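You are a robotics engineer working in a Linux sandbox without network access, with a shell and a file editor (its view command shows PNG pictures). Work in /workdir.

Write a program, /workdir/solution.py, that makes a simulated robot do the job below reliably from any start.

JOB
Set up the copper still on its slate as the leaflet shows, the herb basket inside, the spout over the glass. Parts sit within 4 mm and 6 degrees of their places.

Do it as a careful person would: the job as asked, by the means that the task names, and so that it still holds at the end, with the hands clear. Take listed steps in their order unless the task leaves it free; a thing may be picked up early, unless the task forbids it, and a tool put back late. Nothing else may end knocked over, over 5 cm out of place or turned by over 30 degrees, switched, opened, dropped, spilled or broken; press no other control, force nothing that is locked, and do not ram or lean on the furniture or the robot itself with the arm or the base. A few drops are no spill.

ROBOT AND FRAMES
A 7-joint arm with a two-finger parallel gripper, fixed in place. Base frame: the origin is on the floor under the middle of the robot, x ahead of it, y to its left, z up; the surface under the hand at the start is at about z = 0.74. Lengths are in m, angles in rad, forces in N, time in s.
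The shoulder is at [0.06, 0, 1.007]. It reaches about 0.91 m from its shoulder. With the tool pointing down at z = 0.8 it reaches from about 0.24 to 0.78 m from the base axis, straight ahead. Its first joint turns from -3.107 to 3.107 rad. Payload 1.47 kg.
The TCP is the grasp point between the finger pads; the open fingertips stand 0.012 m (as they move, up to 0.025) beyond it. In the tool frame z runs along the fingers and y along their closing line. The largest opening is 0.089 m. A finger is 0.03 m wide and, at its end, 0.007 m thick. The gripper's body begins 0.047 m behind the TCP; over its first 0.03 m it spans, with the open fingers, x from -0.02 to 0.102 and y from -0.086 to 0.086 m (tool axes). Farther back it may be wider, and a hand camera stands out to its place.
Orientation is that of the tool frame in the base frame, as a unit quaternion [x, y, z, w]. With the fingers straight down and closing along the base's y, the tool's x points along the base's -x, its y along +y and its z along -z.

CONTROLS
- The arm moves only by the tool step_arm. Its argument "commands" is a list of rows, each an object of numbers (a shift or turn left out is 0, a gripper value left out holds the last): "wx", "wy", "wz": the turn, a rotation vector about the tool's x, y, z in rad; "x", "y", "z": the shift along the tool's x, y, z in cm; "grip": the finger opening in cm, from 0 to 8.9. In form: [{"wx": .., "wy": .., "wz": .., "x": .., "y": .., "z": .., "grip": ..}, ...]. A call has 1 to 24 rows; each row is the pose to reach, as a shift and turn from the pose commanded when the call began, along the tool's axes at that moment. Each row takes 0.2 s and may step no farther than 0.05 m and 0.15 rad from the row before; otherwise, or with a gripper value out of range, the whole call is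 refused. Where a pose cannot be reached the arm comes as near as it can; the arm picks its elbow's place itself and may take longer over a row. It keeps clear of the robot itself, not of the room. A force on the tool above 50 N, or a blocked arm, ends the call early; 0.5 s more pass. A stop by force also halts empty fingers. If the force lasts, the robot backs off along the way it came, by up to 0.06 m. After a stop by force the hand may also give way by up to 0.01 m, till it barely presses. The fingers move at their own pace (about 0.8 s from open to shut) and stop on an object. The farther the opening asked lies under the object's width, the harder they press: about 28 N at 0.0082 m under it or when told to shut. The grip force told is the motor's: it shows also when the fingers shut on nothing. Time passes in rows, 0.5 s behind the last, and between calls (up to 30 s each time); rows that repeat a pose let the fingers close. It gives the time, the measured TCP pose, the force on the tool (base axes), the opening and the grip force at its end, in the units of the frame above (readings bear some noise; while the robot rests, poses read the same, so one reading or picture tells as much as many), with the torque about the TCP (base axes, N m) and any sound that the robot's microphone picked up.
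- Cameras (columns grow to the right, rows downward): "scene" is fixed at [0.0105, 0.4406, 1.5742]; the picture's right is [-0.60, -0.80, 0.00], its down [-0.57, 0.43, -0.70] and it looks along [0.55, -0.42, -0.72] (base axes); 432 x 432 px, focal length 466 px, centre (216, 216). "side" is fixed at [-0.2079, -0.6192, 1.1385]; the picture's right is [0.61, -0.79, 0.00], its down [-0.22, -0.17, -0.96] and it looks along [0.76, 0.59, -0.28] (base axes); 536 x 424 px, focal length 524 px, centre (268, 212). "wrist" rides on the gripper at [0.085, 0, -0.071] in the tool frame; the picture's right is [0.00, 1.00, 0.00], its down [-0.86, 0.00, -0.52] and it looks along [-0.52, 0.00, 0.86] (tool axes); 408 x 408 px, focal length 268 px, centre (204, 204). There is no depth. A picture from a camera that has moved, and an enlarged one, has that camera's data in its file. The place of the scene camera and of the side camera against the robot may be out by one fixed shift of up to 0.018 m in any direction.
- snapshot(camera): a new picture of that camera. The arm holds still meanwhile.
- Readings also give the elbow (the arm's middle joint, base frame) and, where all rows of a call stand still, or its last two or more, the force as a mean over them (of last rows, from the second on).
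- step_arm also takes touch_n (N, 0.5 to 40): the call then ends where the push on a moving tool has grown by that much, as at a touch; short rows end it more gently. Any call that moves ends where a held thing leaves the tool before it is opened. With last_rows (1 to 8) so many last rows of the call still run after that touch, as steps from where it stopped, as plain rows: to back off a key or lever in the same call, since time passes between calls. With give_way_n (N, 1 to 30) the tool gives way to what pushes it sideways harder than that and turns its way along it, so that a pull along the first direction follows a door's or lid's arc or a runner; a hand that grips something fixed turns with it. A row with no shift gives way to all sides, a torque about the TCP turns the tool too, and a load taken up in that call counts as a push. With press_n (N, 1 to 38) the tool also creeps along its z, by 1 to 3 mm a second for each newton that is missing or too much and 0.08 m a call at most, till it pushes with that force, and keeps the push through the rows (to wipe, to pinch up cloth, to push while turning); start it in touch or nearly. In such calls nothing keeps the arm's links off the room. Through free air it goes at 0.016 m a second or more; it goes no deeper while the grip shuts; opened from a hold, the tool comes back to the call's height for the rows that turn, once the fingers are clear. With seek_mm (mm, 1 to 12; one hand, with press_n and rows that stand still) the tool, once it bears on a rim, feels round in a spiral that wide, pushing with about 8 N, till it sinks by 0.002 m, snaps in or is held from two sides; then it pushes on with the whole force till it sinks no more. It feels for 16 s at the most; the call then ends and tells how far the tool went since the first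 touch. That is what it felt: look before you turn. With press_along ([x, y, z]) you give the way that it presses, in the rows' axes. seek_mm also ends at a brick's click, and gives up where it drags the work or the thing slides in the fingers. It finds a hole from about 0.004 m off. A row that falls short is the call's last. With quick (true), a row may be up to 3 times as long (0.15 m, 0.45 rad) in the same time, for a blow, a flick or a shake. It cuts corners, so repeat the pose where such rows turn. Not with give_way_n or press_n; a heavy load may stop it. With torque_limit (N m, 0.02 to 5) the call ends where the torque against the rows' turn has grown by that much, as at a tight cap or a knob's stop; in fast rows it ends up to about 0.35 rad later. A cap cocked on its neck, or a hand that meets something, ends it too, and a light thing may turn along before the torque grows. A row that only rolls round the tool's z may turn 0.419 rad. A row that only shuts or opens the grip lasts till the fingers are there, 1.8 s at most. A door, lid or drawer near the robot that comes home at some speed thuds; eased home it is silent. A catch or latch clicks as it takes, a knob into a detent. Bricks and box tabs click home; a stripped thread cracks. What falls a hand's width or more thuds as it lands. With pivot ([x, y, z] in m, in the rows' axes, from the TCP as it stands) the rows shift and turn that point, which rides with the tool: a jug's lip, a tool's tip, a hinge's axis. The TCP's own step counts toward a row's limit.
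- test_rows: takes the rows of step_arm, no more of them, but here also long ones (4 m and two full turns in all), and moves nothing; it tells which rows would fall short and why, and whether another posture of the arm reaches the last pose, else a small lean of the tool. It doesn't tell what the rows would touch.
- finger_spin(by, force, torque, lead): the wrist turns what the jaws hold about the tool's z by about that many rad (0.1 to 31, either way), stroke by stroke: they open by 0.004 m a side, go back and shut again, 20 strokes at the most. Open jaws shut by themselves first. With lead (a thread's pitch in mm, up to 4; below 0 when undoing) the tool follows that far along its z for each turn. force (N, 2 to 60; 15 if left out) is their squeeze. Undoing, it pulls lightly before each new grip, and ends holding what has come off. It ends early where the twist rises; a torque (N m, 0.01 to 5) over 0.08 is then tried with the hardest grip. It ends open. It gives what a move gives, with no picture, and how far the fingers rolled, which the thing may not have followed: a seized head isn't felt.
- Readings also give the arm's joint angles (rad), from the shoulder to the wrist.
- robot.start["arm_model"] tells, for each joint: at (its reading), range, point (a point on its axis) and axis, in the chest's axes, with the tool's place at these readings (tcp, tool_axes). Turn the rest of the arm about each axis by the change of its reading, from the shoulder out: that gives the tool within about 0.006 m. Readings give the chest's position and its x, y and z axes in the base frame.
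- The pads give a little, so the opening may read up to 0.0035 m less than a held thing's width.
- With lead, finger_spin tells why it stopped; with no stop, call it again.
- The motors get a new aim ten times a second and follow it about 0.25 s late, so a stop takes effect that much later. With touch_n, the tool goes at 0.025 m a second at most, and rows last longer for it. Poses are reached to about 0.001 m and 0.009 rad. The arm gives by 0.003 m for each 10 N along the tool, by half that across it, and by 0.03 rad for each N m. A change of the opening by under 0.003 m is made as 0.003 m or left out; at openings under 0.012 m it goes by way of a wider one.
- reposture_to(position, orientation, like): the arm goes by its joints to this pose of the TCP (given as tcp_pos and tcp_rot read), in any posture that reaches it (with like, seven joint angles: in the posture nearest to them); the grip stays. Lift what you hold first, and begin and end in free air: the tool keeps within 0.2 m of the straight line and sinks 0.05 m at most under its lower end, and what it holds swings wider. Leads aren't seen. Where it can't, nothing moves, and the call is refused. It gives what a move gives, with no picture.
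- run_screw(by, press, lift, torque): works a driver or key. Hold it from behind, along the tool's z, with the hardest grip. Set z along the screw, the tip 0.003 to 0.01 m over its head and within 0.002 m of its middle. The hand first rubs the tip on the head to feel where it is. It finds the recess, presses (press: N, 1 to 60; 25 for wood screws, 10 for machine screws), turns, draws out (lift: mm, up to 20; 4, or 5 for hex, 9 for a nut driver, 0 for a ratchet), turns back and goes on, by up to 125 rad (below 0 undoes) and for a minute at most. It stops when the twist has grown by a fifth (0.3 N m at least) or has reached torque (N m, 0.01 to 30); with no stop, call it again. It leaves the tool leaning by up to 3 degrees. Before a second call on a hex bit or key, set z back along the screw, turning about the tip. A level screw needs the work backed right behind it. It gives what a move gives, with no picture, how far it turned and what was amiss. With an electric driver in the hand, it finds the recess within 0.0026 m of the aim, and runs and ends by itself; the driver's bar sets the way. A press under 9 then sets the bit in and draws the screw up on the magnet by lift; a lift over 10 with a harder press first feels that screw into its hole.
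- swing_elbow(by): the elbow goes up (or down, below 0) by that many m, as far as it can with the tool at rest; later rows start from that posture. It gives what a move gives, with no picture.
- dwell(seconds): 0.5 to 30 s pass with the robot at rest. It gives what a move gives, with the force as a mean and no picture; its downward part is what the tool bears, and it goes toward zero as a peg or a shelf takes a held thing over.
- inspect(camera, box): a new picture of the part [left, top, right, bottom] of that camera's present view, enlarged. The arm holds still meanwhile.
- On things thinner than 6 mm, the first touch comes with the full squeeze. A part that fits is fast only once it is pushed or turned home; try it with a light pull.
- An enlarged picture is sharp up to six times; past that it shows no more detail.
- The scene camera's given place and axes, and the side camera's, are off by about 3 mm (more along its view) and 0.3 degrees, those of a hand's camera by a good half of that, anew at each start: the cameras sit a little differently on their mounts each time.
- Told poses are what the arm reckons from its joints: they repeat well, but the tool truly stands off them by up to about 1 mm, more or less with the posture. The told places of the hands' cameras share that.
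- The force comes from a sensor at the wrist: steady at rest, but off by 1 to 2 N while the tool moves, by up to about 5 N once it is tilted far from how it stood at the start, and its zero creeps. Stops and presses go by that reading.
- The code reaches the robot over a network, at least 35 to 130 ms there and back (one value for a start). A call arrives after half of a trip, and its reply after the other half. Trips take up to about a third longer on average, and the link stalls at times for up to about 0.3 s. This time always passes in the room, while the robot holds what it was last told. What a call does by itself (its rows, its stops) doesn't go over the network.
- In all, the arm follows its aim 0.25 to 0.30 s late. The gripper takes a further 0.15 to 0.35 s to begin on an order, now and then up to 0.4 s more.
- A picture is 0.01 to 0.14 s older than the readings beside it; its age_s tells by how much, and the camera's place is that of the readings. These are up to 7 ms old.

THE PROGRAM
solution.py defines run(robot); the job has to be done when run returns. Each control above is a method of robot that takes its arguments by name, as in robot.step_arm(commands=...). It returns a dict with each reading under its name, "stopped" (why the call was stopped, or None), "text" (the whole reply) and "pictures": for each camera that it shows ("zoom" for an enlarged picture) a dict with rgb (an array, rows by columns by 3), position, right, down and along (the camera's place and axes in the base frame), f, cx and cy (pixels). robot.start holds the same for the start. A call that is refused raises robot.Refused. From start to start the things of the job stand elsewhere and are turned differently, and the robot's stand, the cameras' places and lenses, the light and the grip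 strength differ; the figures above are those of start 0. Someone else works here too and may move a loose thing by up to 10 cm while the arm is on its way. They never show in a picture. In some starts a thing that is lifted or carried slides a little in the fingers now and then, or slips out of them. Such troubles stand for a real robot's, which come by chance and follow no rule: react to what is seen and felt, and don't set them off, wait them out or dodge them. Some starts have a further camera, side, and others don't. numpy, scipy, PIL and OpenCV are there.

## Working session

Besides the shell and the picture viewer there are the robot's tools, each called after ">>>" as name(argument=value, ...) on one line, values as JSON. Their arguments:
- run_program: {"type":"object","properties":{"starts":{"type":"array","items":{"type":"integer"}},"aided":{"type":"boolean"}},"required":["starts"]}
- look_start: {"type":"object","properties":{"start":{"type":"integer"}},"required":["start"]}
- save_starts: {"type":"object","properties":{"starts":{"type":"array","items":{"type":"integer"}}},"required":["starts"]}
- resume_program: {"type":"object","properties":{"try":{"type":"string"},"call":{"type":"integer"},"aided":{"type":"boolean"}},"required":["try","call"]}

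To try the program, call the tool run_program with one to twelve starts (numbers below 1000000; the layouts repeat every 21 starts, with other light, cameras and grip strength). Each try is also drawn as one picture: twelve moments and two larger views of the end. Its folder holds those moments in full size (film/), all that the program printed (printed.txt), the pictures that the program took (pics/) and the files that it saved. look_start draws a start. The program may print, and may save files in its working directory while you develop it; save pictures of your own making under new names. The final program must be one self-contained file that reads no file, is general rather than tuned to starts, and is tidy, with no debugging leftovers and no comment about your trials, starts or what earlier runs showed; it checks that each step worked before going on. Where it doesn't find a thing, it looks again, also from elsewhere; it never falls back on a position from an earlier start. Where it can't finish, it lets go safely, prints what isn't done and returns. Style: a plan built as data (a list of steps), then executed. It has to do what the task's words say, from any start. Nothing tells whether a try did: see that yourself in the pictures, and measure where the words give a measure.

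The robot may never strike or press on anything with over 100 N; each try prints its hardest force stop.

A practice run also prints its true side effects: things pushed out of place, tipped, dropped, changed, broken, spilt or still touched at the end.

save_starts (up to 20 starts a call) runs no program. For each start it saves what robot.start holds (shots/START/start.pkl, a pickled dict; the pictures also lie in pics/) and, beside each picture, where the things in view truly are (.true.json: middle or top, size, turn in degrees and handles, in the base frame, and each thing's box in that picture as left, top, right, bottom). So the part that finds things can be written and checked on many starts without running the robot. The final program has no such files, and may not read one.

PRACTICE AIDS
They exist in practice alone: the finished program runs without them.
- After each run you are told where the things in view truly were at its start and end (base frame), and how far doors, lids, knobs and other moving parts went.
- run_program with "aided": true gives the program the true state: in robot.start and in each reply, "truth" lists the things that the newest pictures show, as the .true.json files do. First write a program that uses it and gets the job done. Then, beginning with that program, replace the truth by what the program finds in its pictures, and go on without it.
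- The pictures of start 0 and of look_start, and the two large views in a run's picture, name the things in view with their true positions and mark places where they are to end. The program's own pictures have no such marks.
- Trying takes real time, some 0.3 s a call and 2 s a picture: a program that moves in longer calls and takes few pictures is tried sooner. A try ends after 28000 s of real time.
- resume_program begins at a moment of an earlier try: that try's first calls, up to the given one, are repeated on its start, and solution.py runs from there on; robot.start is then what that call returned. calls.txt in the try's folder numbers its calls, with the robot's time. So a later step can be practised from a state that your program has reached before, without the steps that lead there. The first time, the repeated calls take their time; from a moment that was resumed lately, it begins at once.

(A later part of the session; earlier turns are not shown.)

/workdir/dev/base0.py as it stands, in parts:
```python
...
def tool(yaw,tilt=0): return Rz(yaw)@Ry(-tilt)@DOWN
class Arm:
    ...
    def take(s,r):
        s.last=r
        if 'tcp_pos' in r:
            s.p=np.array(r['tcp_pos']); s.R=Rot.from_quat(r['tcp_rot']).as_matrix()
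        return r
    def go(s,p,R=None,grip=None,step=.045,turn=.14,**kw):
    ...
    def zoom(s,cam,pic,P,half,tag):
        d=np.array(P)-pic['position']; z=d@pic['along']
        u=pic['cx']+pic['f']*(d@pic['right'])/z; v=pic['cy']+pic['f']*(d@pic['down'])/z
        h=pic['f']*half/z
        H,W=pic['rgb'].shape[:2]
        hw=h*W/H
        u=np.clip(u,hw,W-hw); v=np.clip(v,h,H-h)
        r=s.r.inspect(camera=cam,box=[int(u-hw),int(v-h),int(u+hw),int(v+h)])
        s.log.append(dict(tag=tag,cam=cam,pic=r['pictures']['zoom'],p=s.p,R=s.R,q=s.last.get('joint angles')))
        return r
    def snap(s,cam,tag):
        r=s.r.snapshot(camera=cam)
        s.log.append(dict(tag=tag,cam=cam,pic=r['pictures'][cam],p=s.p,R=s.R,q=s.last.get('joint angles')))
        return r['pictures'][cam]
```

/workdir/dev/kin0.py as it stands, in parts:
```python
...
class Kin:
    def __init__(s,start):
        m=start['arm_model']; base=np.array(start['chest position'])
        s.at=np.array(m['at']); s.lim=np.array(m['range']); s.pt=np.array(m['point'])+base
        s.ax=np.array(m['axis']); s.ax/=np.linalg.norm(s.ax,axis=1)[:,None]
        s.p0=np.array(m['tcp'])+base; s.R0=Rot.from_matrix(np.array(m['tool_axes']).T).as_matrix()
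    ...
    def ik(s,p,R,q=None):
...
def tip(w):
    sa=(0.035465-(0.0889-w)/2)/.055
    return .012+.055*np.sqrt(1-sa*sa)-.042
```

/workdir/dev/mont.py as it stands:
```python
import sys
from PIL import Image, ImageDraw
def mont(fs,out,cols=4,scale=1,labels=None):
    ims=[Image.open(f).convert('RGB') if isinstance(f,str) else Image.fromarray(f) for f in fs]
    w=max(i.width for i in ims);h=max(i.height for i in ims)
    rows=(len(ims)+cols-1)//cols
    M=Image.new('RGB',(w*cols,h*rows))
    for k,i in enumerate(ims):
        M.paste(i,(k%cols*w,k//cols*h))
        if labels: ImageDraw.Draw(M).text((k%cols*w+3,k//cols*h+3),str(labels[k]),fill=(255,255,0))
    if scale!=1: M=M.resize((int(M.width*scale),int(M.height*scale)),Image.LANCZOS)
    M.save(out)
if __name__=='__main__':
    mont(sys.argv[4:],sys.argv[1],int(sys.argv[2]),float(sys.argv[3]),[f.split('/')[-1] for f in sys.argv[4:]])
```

View /workdir/pics/m.png

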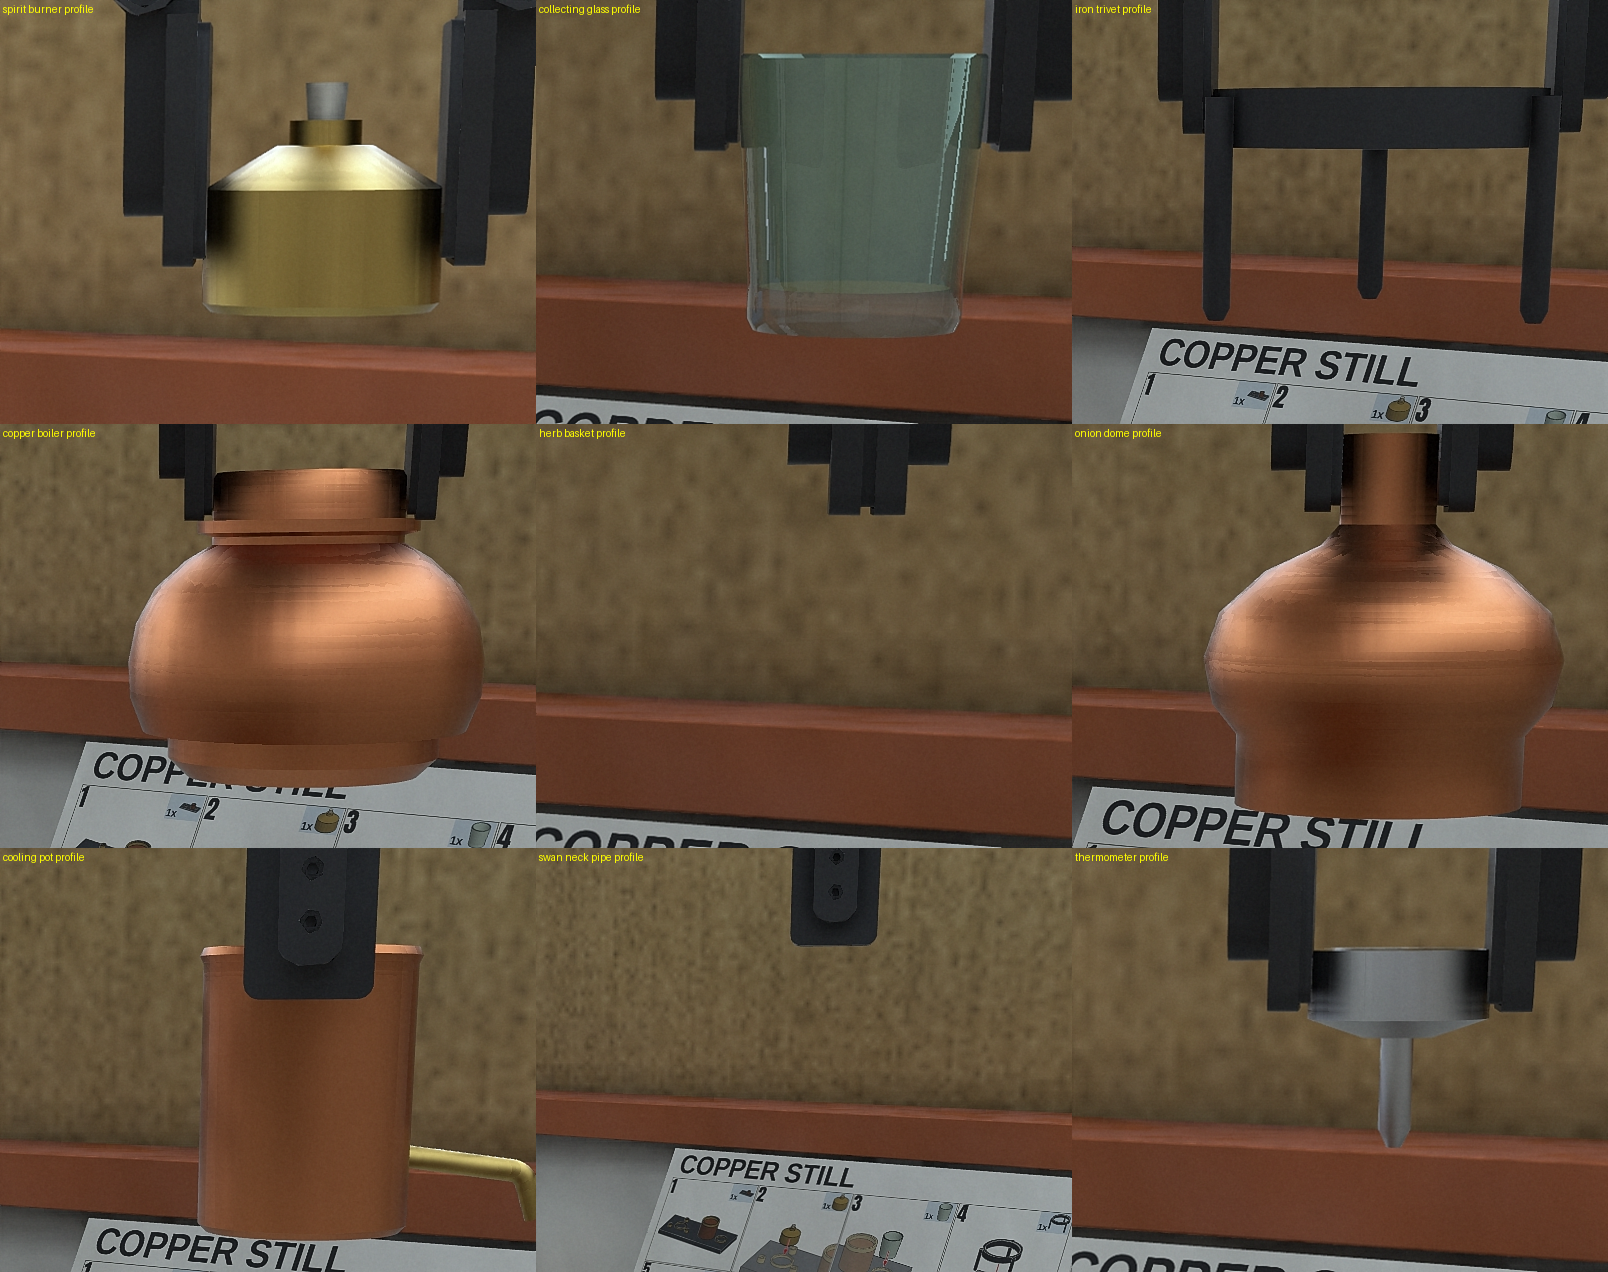

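View /workdir/pics/m2.png

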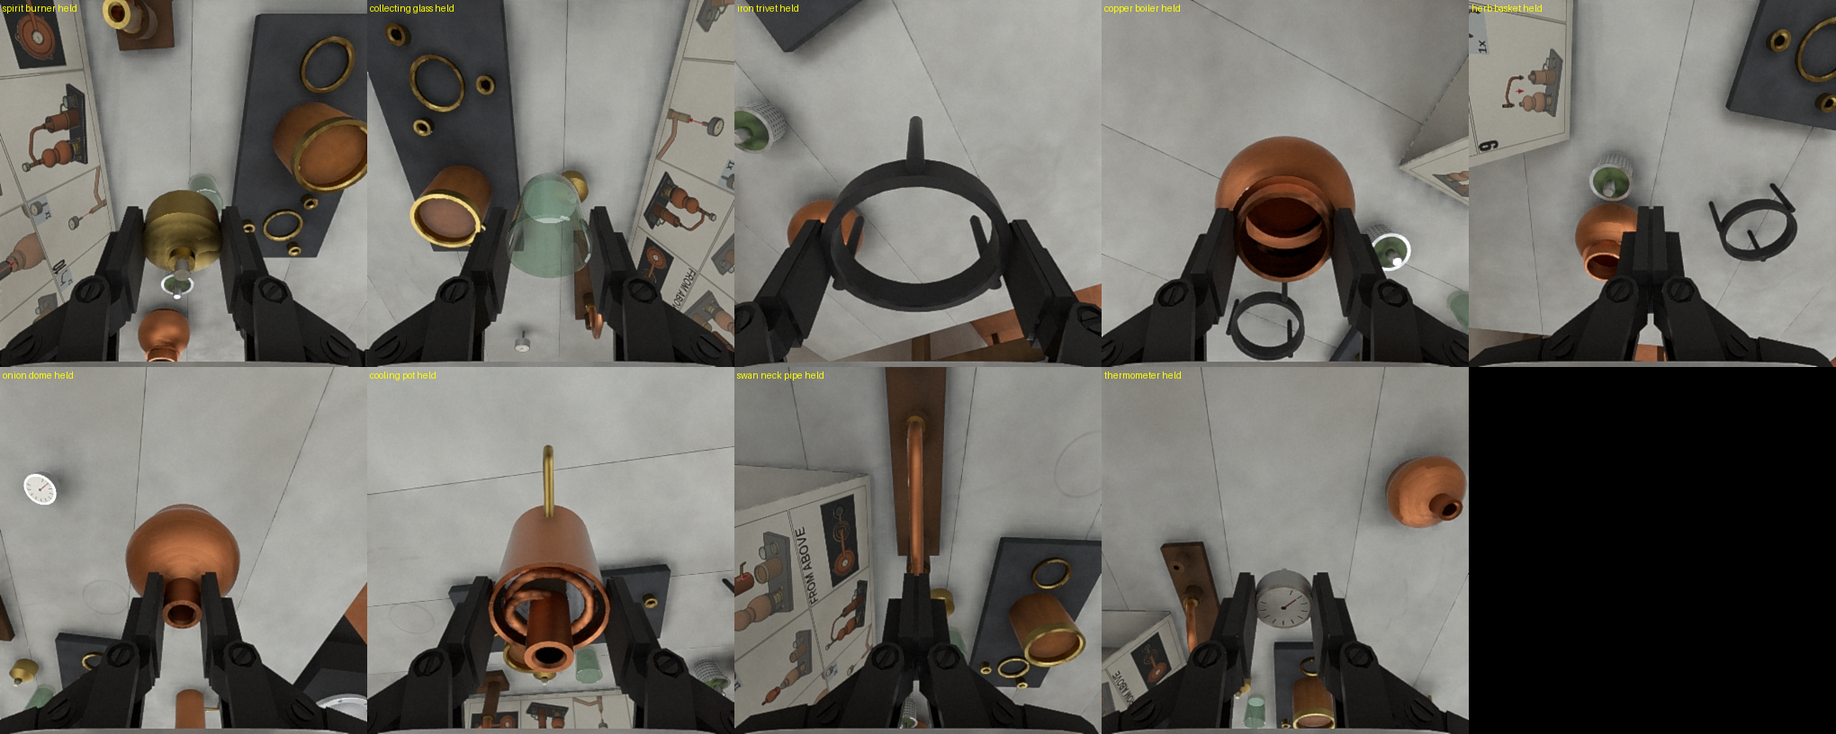

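```bash
cd /workdir; cat > solution.py <<'E'
import sys; sys.path.insert(0,'/workdir/dev')
from kin0 import *
def run(robot):
    A=Arm(robot); K=Kin(robot.start)
    T={t['name']:t for t in robot.start['truth']}
    def rep(p,R):
        q=K.ik(np.array(p),R)
        if q is None: print('no ik',p); return False
        r=A.take(robot.reposture_to(position=list(map(float,p)),orientation=list(map(float,Rot.from_matrix(R).as_quat())),like=list(map(float,q))))
        return True
    def grip(w):
        r=A.take(robot.step_arm(commands=[dict(grip=w*100)])); print('grip',w,r['width'],r['gripper_force'],r['wrist_force'],r['time'])
    def look(c,yaw,tilt,dist):
        R=tool(np.radians(yaw),np.radians(tilt))
        return np.array(c)-R@(np.array([.085,0,-.071])+dist*np.array([-.518,0,.856])),R
    side=robot.start['pictures']['side']
    show=np.array([.28,-.33,1.13]); v=show-side['position']; vy=np.arctan2(v[1],v[0])
    try:
      rep([.45,0,1.05],tool(.5))
      for yaw,tilt in ((20,0),(90,0),(180,0),(-90,0),(0,25),(170,-30)):
        p,R=look([.55,0,.76],yaw,tilt,.3)
        if not rep(p,R): continue
        A.take(robot.dwell(seconds=.5))
        pic=A.snap('wrist','slate full')
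        for c,h in (([.55,.075,.755],.065),([.55,-.04,.81],.045),([.55,-.105,.755],.035)):
            A.zoom('wrist',pic,c,h,'slate')
      for yaw,tilt,c in ((0,10,[.84,0,.87]),(-30,10,[.84,0,.87]),(0,20,[.716,-.22,.79]),(-80,0,[.716,-.22,.79]),(80,0,[.716,-.22,.79])):
        p,R=look(c,yaw,tilt,.45 if c[0]>.8 else .27)
        if not rep(p,R): continue
        A.take(robot.dwell(seconds=.5))
        tag='leaflet' if c[0]>.8 else 'holder'
        pic=A.snap('wrist',tag+' full'); A.zoom('wrist',pic,c,.25 if c[0]>.8 else .12,tag)
        if tag=='leaflet':
            for dy in (-.11,.11): A.zoom('wrist',pic,np.array(c)+[0,dy,0],.17,tag)
      for n,w,zt,yaw in [('herb basket',.012,.043,100),('swan neck pipe',.011,.08,93),('cooling pot',.056,.06,0)]:
        c=np.array(T[n]['centre'])
        if n=='cooling pot':
            a=np.radians(T[n]['yaw']); c[:2]-=.0185*np.array([np.cos(a),np.sin(a)]); yaw=T[n]['yaw']-180
        R=tool(np.radians(yaw)); z=.74+zt+tip(w)
        rep([c[0],c[1],.93],R)
        if n=='herb basket':
            c=np.array([t for t in robot.snapshot(camera='wrist')['truth'] if t['name']==n][0]['centre'])
        grip(min(.089,w+.02))
        r=A.go([c[0],c[1],z+.04],R)
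        r=A.go([c[0],c[1],z],R,touch_n=4); print(n,r['stopped'],A.p-[c[0],c[1],z])
        grip(max(0,w-.012))
        home=A.p.copy()
        A.go([c[0],c[1],.93],R)
        r=A.take(robot.dwell(seconds=.5)); print('weight',r['mean force'],r['moment'],r['width'])
        pic=A.snap('wrist',n+' held')
        if n=='swan neck pipe':
            A.go([c[0]-.05,c[1],.95],R);A.go([c[0],c[1],.93],R)
        Rs=tool(vy+np.pi if n=='herb basket' else vy+np.pi/2)
        rep([.4,-.2,1.1],Rs); A.go(show+[0,0,tip(w)+zt/2-.02],Rs)
        cc=A.p-[0,0,tip(w)+zt-(T[n]['centre'][2]-.74)]
        A.zoom('side',side,cc,max(.04,max(T[n]['size'])*.68),n+' profile')
        print('truth',[t for t in robot.snapshot(camera='side')['truth'] if t['name']==n],A.p)
        if n=='swan neck pipe':
            for s in (-1,1): A.zoom('side',side,cc+s*.05*Rs[:,0],.05,n+' profile')
        A.go([.4,-.2,1.1],Rs)
        rep([c[0],c[1],.93],R)
        if n=='swan neck pipe':
            pic=A.snap('wrist','empty holder');A.zoom('wrist',pic,[.716,-.25,.77],.07,'empty holder')
            A.zoom('side',side,[.716,-.22,.77],.1,'empty holder')
        A.go(home+[0,0,.03],R)
        r=A.go(home-[0,0,.001],R,touch_n=3); print('down',r['stopped'],A.p-home,r['wrist_force'])
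        grip(min(.089,w+.02))
        A.go([c[0],c[1],.93],R)
    finally:
        pickle.dump(A.log,open('log.pkl','wb'))
E
```

```text
(no output)
```

>>> run_program(starts=[0], aided=true)

```text
start 0: the program ran to its end; ended at 130 s after 107 calls; force stops 0; side effects: none; picture: runs/006_start0/film.png
truly, at the start (base frame, m): spirit burner middle [0.679, -0.042, 0.759], turned 141.0 degrees; collecting glass middle [0.654, 0.032, 0.762], turned 6.0 degrees; iron trivet middle [0.549, 0.267, 0.768], turned -89.0 degrees; copper boiler middle [0.712, 0.326, 0.779], turned 48.0 degrees; herb basket middle [0.686, 0.181, 0.767], turned 105.0 degrees; onion dome middle [0.459, -0.399, 0.776], turned -54.0 degrees; cooling pot middle [0.357, 0.009, 0.787], turned 173.0 degrees; swan neck pipe middle [0.716, -0.198, 0.803], turned -87.0 degrees; thermometer middle [0.598, -0.389, 0.756], turned 26.0 degrees; slate still base middle [0.55, 0.0, 0.778], turned -90.0 degrees; pipe holder middle [0.717, -0.223, 0.774], turned -87.0 degrees
truly, at the end (base frame, m): spirit burner middle [0.679, -0.042, 0.759], turned 141.0 degrees; collecting glass middle [0.654, 0.032, 0.762], turned 6.0 degrees; iron trivet middle [0.549, 0.267, 0.768], turned -89.0 degrees; copper boiler middle [0.712, 0.326, 0.779], turned 48.0 degrees; herb basket middle [0.687, 0.181, 0.767], turned 106.0 degrees; onion dome middle [0.459, -0.399, 0.776], turned -54.0 degrees; cooling pot middle [0.356, 0.009, 0.787], turned 173.0 degrees; swan neck pipe middle [0.716, -0.199, 0.803], turned -87.0 degrees; thermometer middle [0.598, -0.389, 0.756], turned 26.0 degrees; slate still base middle [0.55, 0.0, 0.778], turned -90.0 degrees; pipe holder middle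 [0.716, -0.223, 0.774], turned -87.0 degrees
no ik [0.4077 0.     0.8986]
no ik [0.6396 0.     1.1537]
no ik [ 0.7065 -0.274   0.9501]
grip 0.032 0.0317 0.0 [0.4, 0.0, -0.4] 45.9
herb basket None [0.0005 0.0008 0.0001]
grip 0 0.0119 28.1 [-0.1, -0.1, -0.2] 50.9
weight [0.08, 0.11, -0.49] [-0.01, 0.02, 0.0] 0.0119
truth [{'name': 'herb basket', 'centre': [0.281, -0.329, 1.117], 'size': [0.048, 0.048, 0.055], 'yaw': -144.0, 'tilt': 0, 'foot_top_z': [1.089, 1.145]}] [ 0.28   -0.3298  1.1569]
down stopped in row 1: the force on the tool changed by as much as was asked; the commanded pose now lies on the row's line, as far along as the tool got [ 0.0005 -0.0006  0.    ] [0.0, 0.0, -0.1]
grip 0.032 0.032 0.0 [0.0, 0.1, -0.5] 70.6
grip 0.031 0.032 0.0 [0.0, -0.1, -0.3] 74.1
swan neck pipe None [-0.0002  0.0006 -0.0006]
grip 0 0.0101 28.3 [-0.1, 0.1, -0.3] 78.7
weight [-0.13, 0.15, -1.06] [-0.05, -0.02, 0.0] 0.0101
truth [{'name': 'swan neck pipe', 'centre': [0.28, -0.331, 1.133], 'size': [0.137, 0.017, 0.093], 'yaw': -59.0, 'tilt': 0, 'foot_top_z': [1.086, 1.18]}] [ 0.2806 -0.3307  1.1745]
down stopped in row 1: the force on the tool changed by as much as was asked; the commanded pose now lies on the row's line, as far along as the tool got [ 0.0003 -0.0006 -0.0002] [0.4, 0.1, -0.2]
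grip 0.031 0.0302 0.1 [0.1, 0.3, -0.4] 97.0
grip 0.076 0.076 0.1 [0.5, 0.1, 0.1] 105.0
cooling pot None [ 0.      0.0006 -0.0004]
grip 0.044 0.0562 28.0 [-0.2, 0.1, -0.1] 109.6
weight [0.14, 0.0, -2.92] [0.01, 0.01, 0.0] 0.0562
truth [{'name': 'cooling pot', 'centre': [0.288, -0.346, 1.127], 'size': [0.093, 0.056, 0.095], 'yaw': -60.0, 'tilt': 0, 'foot_top_z': [1.079, 1.175]}] [ 0.2798 -0.3302  1.1614]
down stopped in row 1: the force on the tool changed by as much as was asked; the commanded pose now lies on the row's line, as far along as the tool got [-0.0005 -0.0006  0.0002] [0.1, -0.2, -2.7]
grip 0.076 0.0763 0.1 [0.5, -0.2, 0.0] 128.9
```

```bash
cd /workdir; python3 - <<'E'
import pickle,sys
sys.path.insert(0,'dev')
from mont import mont
L=pickle.load(open('runs/006_start0/log.pkl','rb'))
P=[l for l in L if 'profile' in l['tag'] or 'empty' in l['tag'] or 'held' in l['tag'] or l['tag'] in('holder','leaflet')]
mont([l['pic']['rgb'] for l in P],'pics/m.png',5,.75,[l['tag'] for l in P])
E
```

```text
(no output)
```

View /workdir/pics/m.png

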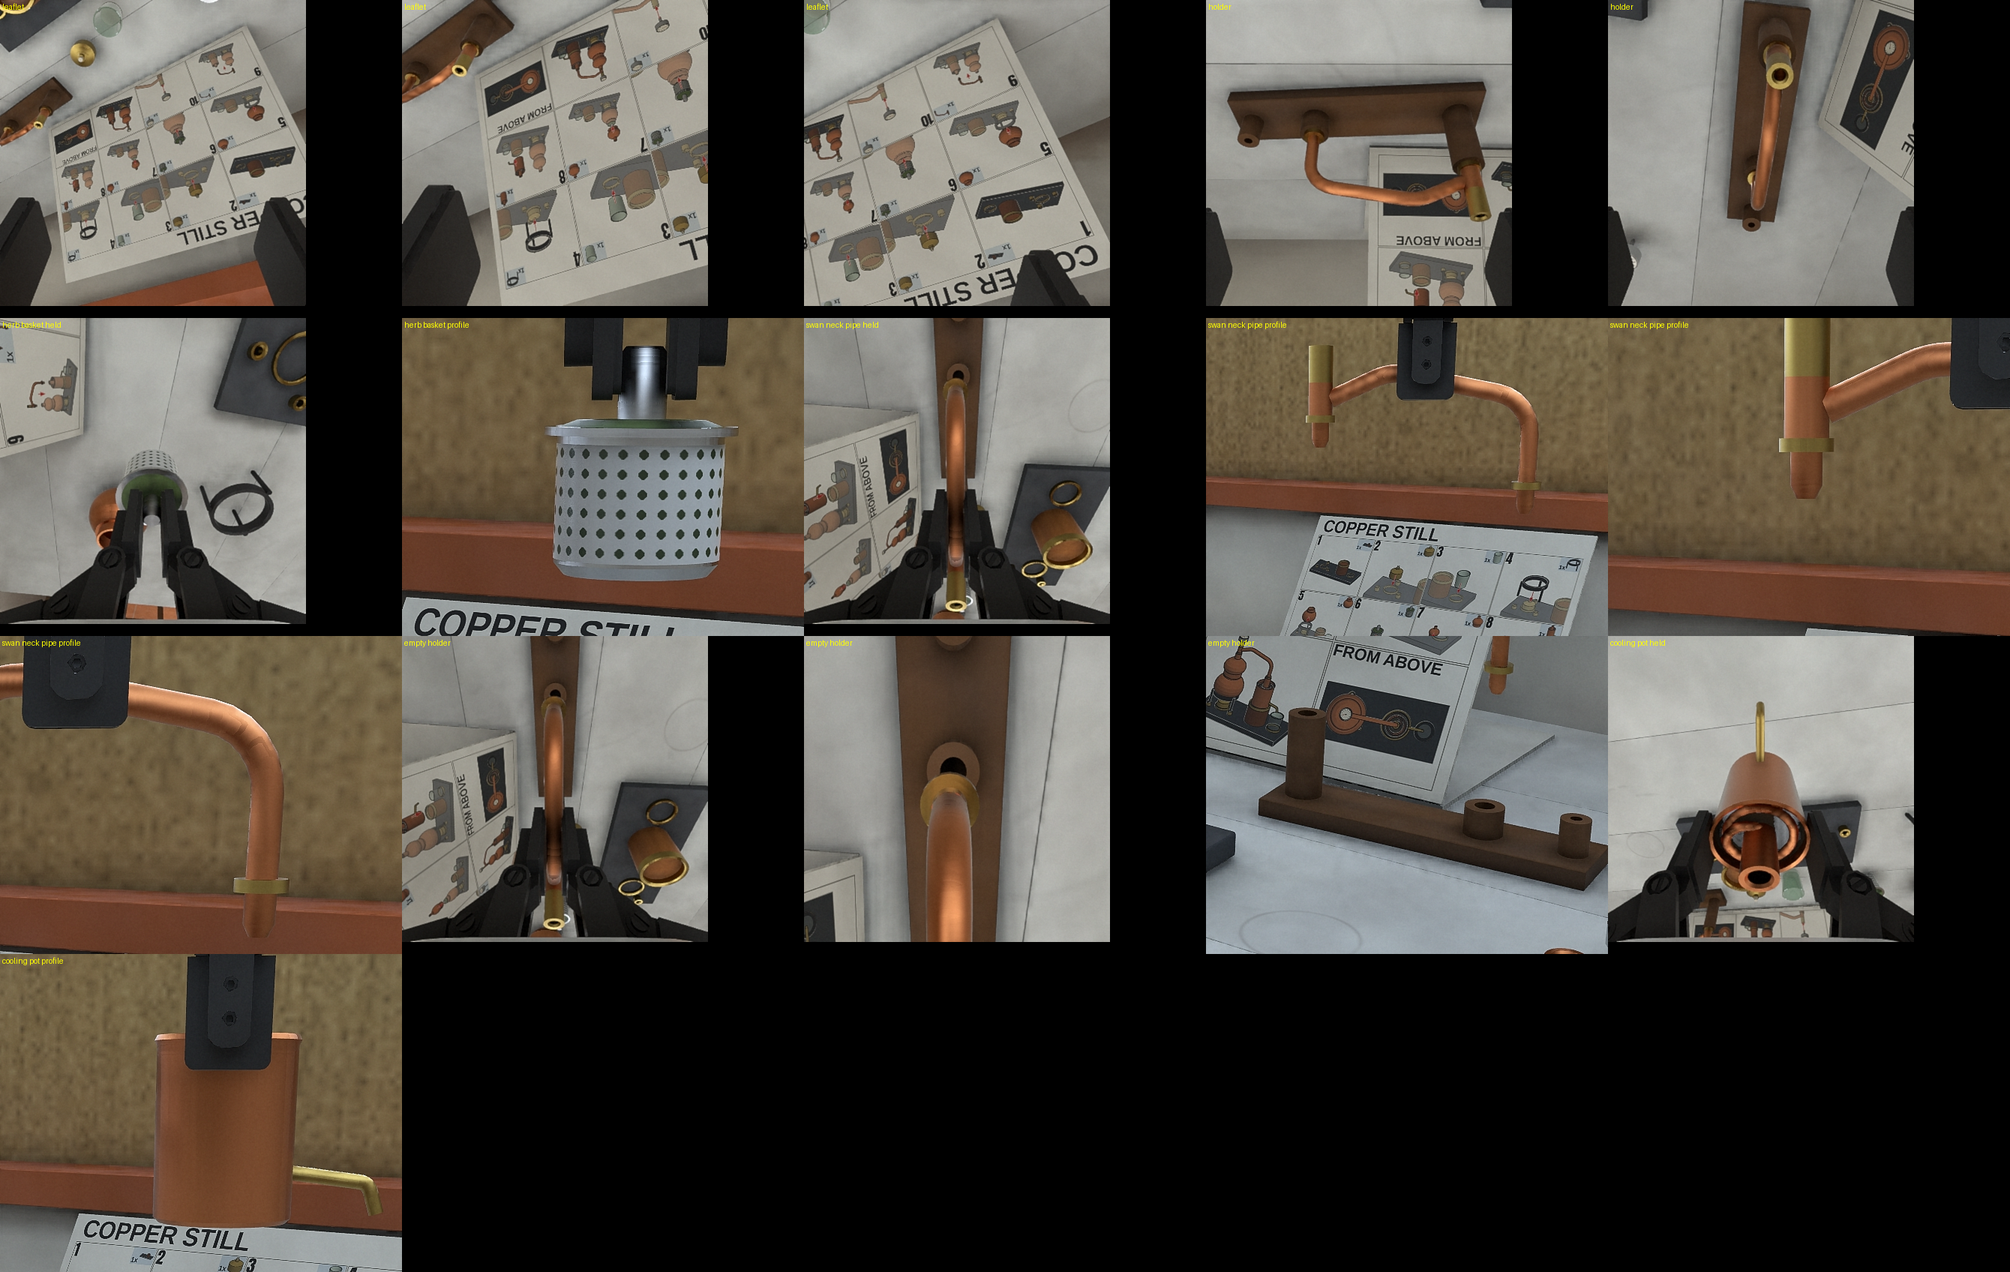

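```bash
cd /workdir; cat > dev/rect.py <<'E'
import pickle,sys,numpy as np,cv2
from mont import mont
def proj(pic,P,shift=0):
    d=P-(pic['position']+shift); z=d@pic['along']
    return np.stack([pic['cx']+pic['f']*(d@pic['right'])/z,pic['cy']+pic['f']*(d@pic['down'])/z],-1)
def rect(pic,o,ex,ey,xr,yr,s,shift=0,grid=5,gain=1):
    xs=np.arange(xr[0],xr[1],1/s);ys=np.arange(yr[1],yr[0],-1/s)
    P=np.array(o)+(xs[None,:,None]*np.array(ex)+ys[:,None,None]*np.array(ey))/1000
    uv=proj(pic,P,shift).astype(np.float32)-.5
    im=cv2.remap(pic['rgb'],uv[...,0],uv[...,1],cv2.INTER_CUBIC)
    im=np.clip(im*float(gain),0,255).astype(np.uint8)
    ov=im.copy()
    for x in range(int(np.ceil(xr[0]/grid))*grid,int(xr[1]),grid):
        u=int(round((x-xr[0])*s)); cv2.line(ov,(u,0),(u,len(ys)),(0,255,255) if x%(2*grid)==0 else (0,120,255),1)
    for y in range(int(np.ceil(yr[0]/grid))*grid,int(yr[1]),grid):
        v=int(round((yr[1]-y)*s)); cv2.line(ov,(0,v),(len(xs),v),(0,255,255) if y%(2*grid)==0 else (0,120,255),1)
    im=cv2.addWeighted(im,.65,ov,.35,0)
    for x in range(int(np.ceil(xr[0]/grid/2))*grid*2,int(xr[1]),grid*2): cv2.putText(im,str(x),(int((x-xr[0])*s)+2,12),0,.4,(255,255,0))
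    for y in range(int(np.ceil(yr[0]/grid/2))*grid*2,int(yr[1]),grid*2): cv2.putText(im,str(y),(2,int((yr[1]-y)*s)-2),0,.4,(255,255,0))
    return im
E
grep truth runs/00[456]_start0/printed.txt | sed 's/.*name/name/' | cut -c1-150; cat > dev/t1.py <<'E'
from rect import *
L=sum([pickle.load(open(f'../runs/00{i}_start0/log.pkl','rb')) for i in (4,5,6)],[])
D={}
for l in L:
    if 'profile' in l['tag']: D.setdefault(l['tag'][:-8],[]).append(l)
v=np.array([.28,-.33,0])-[-0.2079,-0.6192,0]; v/=np.linalg.norm(v); ex=np.array([v[1],-v[0],0])
C={'spirit burner':([.28,-.33,1.1063],0),'collecting glass':([.279,-.33,1.095],0),'iron trivet':([.2794,-.3295,1.0885],0),'copper boiler':([.284,-.327,1.0748],0),'herb basket':([.281,-.329,1.0895],1),'onion dome':([.279,-.331,1.080],0),'cooling pot':([.2798,-.3302,1.0793],1),'thermometer':([.279,-.3305,1.099],0)}
sh=ex*(-.0105)+np.array([0,0,.0])
ims=[rect(D[n][k]['pic'],o,ex,[0,0,1],(-50,50),(-10,90),5,sh) for n,(o,k) in C.items()]
mont(ims,'../pics/m.png',4)
E
cd dev; python3 t1.py
```

```text
name': 'spirit burner', 'centre': [0.28, -0.33, 1.125], 'size': [0.04, 0.04, 0.037], 'yaw': -99.0, 'tilt': 1, 'foot_top_z': [1.106, 1.144]}] [ 0.2803 
name': 'collecting glass', 'centre': [0.279, -0.33, 1.117], 'size': [0.042, 0.04, 0.044], 'yaw': -53.0, 'tilt': 0, 'foot_top_z': [1.095, 1.139]}] [ 0.
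name': 'iron trivet', 'centre': [0.277, -0.328, 1.116], 'size': [0.086, 0.092, 0.056], 'yaw': 61.0, 'tilt': 0, 'foot_top_z': [1.088, 1.145]}] [ 0.2794
name': 'copper boiler', 'centre': [0.284, -0.327, 1.114], 'size': [0.094, 0.094, 0.078], 'yaw': 53.0, 'tilt': 1, 'foot_top_z': [1.074, 1.153]}] [ 0.27
name': 'herb basket', 'centre': [0.721, 0.239, 0.767], 'size': [0.048, 0.048, 0.055], 'yaw': 112.0, 'tilt': 0, 'foot_top_z': [0.74, 0.795]}] [ 0.2792 
name': 'onion dome', 'centre': [0.279, -0.331, 1.116], 'size': [0.072, 0.072, 0.072], 'yaw': 57.0, 'tilt': 0, 'foot_top_z': [1.08, 1.152]}] [ 0.2798 -
name': 'cooling pot', 'centre': [0.289, -0.346, 1.128], 'size': [0.093, 0.056, 0.095], 'yaw': -59.0, 'tilt': 0, 'foot_top_z': [1.08, 1.176]}] [ 0.2789
name': 'swan neck pipe', 'centre': [0.717, -0.198, 0.803], 'size': [0.137, 0.017, 0.093], 'yaw': -87.0, 'tilt': 0, 'foot_top_z': [0.756, 0.849]}] [ 0.
name': 'thermometer', 'centre': [0.279, -0.331, 1.115], 'size': [0.03, 0.03, 0.032], 'yaw': 146.0, 'tilt': 0, 'foot_top_z': [1.099, 1.131]}] [ 0.2797 
name': 'herb basket', 'centre': [0.281, -0.329, 1.117], 'size': [0.048, 0.048, 0.055], 'yaw': -144.0, 'tilt': 0, 'foot_top_z': [1.089, 1.145]}] [ 0.28
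name': 'swan neck pipe', 'centre': [0.28, -0.331, 1.133], 'size': [0.137, 0.017, 0.093], 'yaw': -59.0, 'tilt': 0, 'foot_top_z': [1.086, 1.18]}] [ 0.28
name': 'cooling pot', 'centre': [0.288, -0.346, 1.127], 'size': [0.093, 0.056, 0.095], 'yaw': -60.0, 'tilt': 0, 'foot_top_z': [1.079, 1.175]}] [ 0.279
```

View /workdir/pics/m.png

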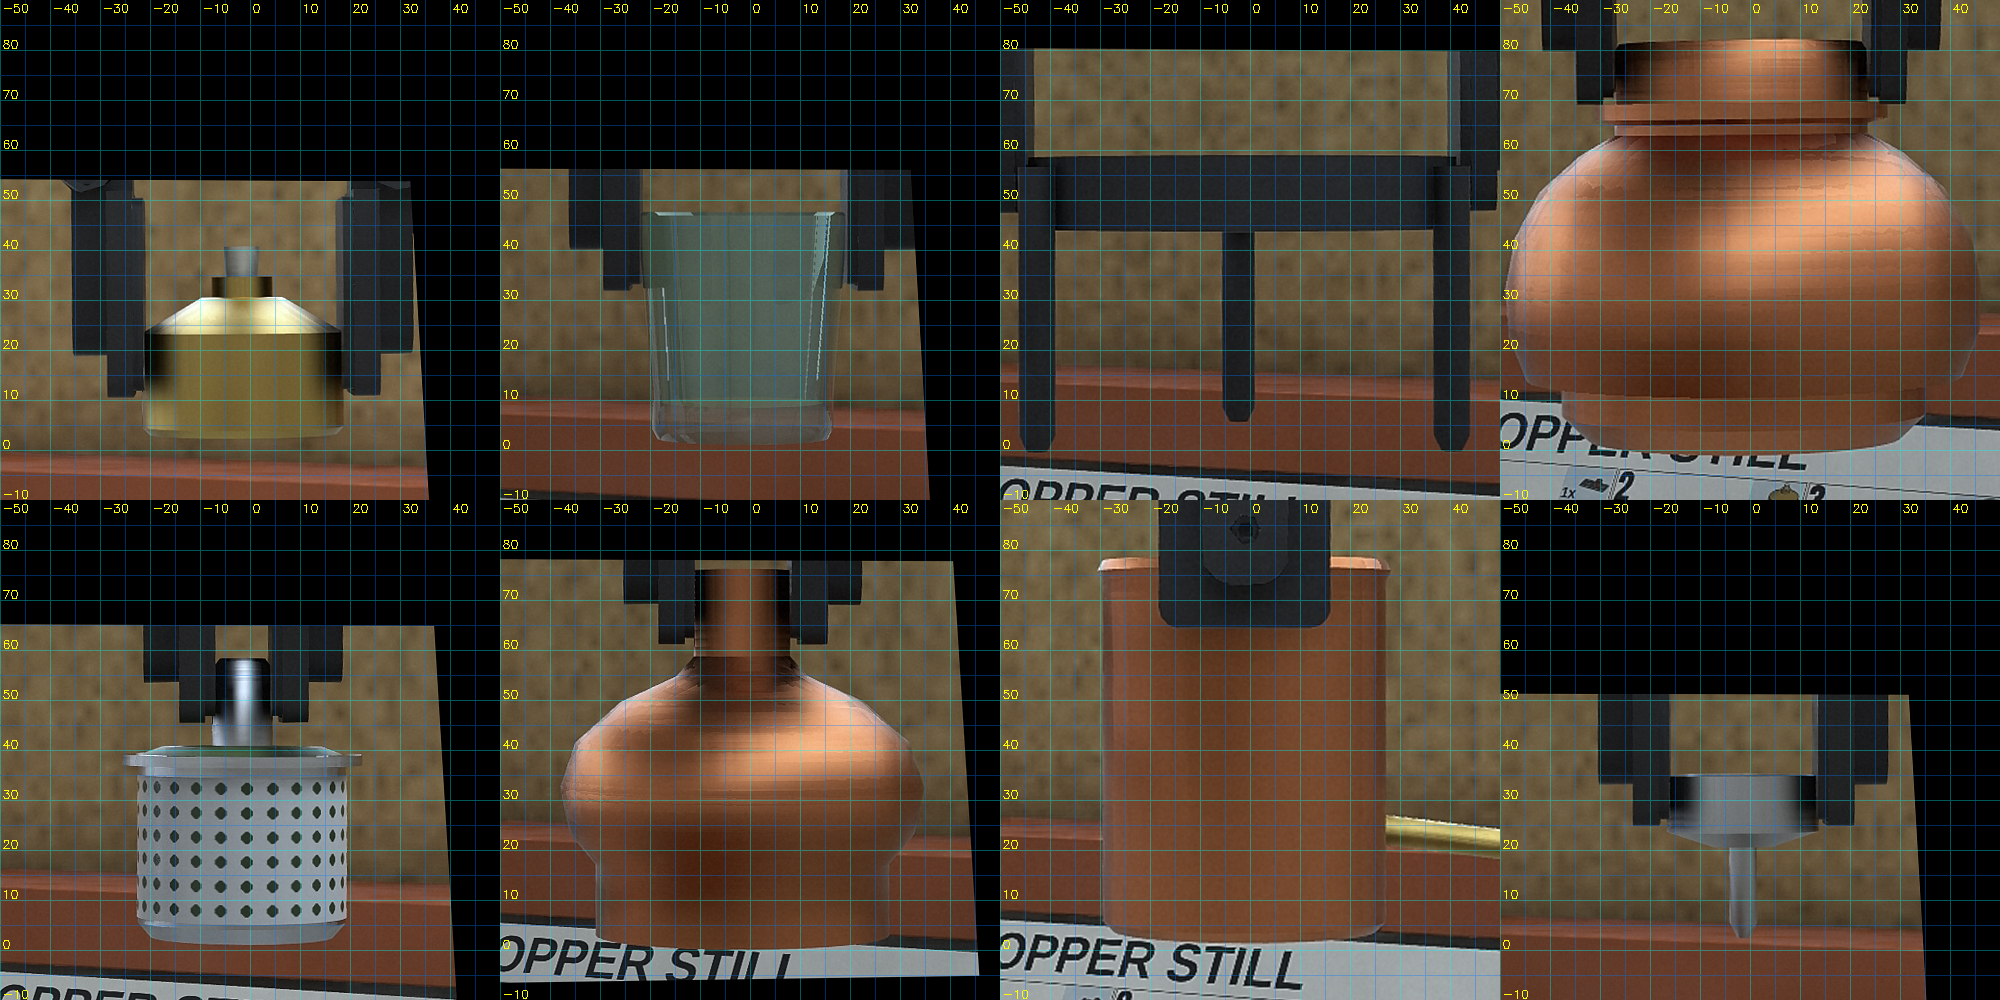

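```bash
cd /workdir/dev; cat > t2.py <<'E'
from rect import *
from PIL import Image
L=pickle.load(open(f'../runs/006_start0/log.pkl','rb'))
print([(i,l['tag']) for i,l in enumerate(L)])
v=np.array([.28,-.33,0])-[-0.2079,-0.6192,0]; v/=np.linalg.norm(v); ex=np.array([v[1],-v[0],0])
sh=ex*(-.009)+np.array([0,0,-.003])
P=[l for l in L if l['tag']=='swan neck pipe profile']
a=rect(P[0]['pic'],np.array([.28,-.331,1.0863])-ex*.06,ex,[0,0,1],(-15,135),(-5,100),6,sh)
P=[l for l in L if l['tag']=='cooling pot profile']
b=rect(P[0]['pic'],[.2798,-.3302,1.0793],ex,[0,0,1],(20,75),(-5,100),6,sh)
S=[l for l in L if l['tag']=='slate full']
c=rect(S[2]['pic'],[.55,0,.758],[0,-1,0],[1,0,0],(-150,150),(-70,70),4,0,10,1.5)
M=Image.new('RGB',(1230,630+560)); M.paste(Image.fromarray(a),(0,0));M.paste(Image.fromarray(b),(900,0));M.paste(Image.fromarray(c),(0,630)); M.save('../pics/m.png')
S=[l for l in L if l['tag']=='slate']
mont([l['pic']['rgb'] for l in S[:3]+S[-3:]],'../pics/m2.png',3)
from scipy.spatial.transform import Rotation as Rot
np.set_printoptions(precision=4,suppress=True)
for s in range(0,20,2):
    st=pickle.load(open(f'../shots/{s}/start.pkl','rb')); w=st['pictures']['wrist']; R=Rot.from_quat(st['tcp_rot']).as_matrix()
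    print(s,R.T@(w['position']-st['tcp_pos']),R.T@w['along'],R.T@w['right'],w['f'],st['joint angles'])
E
python3 t2.py
```

```text
[(0, 'slate full'), (1, 'slate'), (2, 'slate'), (3, 'slate'), (4, 'slate full'), (5, 'slate'), (6, 'slate'), (7, 'slate'), (8, 'slate full'), (9, 'slate'), (10, 'slate'), (11, 'slate'), (12, 'slate full'), (13, 'slate'), (14, 'slate'), (15, 'slate'), (16, 'slate full'), (17, 'slate'), (18, 'slate'), (19, 'slate'), (20, 'leaflet full'), (21, 'leaflet'), (22, 'leaflet'), (23, 'leaflet'), (24, 'holder full'), (25, 'holder'), (26, 'holder full'), (27, 'holder'), (28, 'herb basket held'), (29, 'herb basket profile'), (30, 'swan neck pipe held'), (31, 'swan neck pipe profile'), (32, 'swan neck pipe profile'), (33, 'swan neck pipe profile'), (34, 'empty holder'), (35, 'empty holder'), (36, 'empty holder'), (37, 'cooling pot held'), (38, 'cooling pot profile')]
0 [ 0.0853  0.0006 -0.0702] [-0.5178  0.0017  0.8555] [ 0.0001  1.     -0.0019] 268.2 [-0.661, -0.035, 0.017, 1.738, 0.0, 1.438, 2.496]
2 [ 0.0844  0.0001 -0.07  ] [-0.5162 -0.0009  0.8564] [-0.0003  1.      0.0009] 268.2 [1.449, -0.728, -0.918, 2.026, -0.557, 1.604, -2.489]
4 [ 0.0855 -0.0001 -0.0699] [-0.5161  0.0001  0.8565] [-0.0012  1.     -0.0008] 268.2 [1.616, -0.597, -1.197, 2.047, -0.564, 1.372, -2.529]
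6 [ 0.0854  0.0009 -0.0699] [-0.5174  0.0012  0.8557] [ 0.0013  1.     -0.0005] 268.2 [-1.679, -0.866, 1.107, 2.114, 0.75, 1.529, 2.335]
8 [ 0.0856  0.0001 -0.07  ] [-0.5173  0.001   0.8558] [ 0.0004  1.     -0.0009] 268.2 [0.803, -0.288, -0.031, 2.232, -0.009, 1.197, -2.365]
10 [ 0.0842 -0.     -0.0696] [-0.516   0.0026  0.8565] [ 0.0011  1.     -0.0023] 268.2 [-1.028, -0.372, -0.012, 2.33, -0.003, 1.183, 2.105]
12 [ 0.0855 -0.0002 -0.0696] [-0.519   0.0007  0.8548] [0.0013 1.     0.    ] 268.2 [-1.803, -0.738, 1.051, 1.998, 0.623, 1.569, 2.251]
14 [ 0.085   0.001  -0.0699] [-0.5183 -0.001   0.8552] [-0.0008  1.      0.0007] 268.2 [1.611, -0.632, -0.998, 1.915, -0.52, 1.599, -2.443]
16 [ 0.0853 -0.0003 -0.07  ] [-0.5178 -0.0024  0.8555] [-0.0011  1.      0.0022] 268.2 [-0.67, -0.234, 0.147, 2.117, 0.037, 1.258, 2.602]
18 [ 0.0845  0.0002 -0.0697] [-0.5178  0.0009  0.8556] [ 0.0011  1.     -0.0003] 268.2 [1.538, -0.635, -0.969, 1.981, -0.511, 1.559, -2.463]
```

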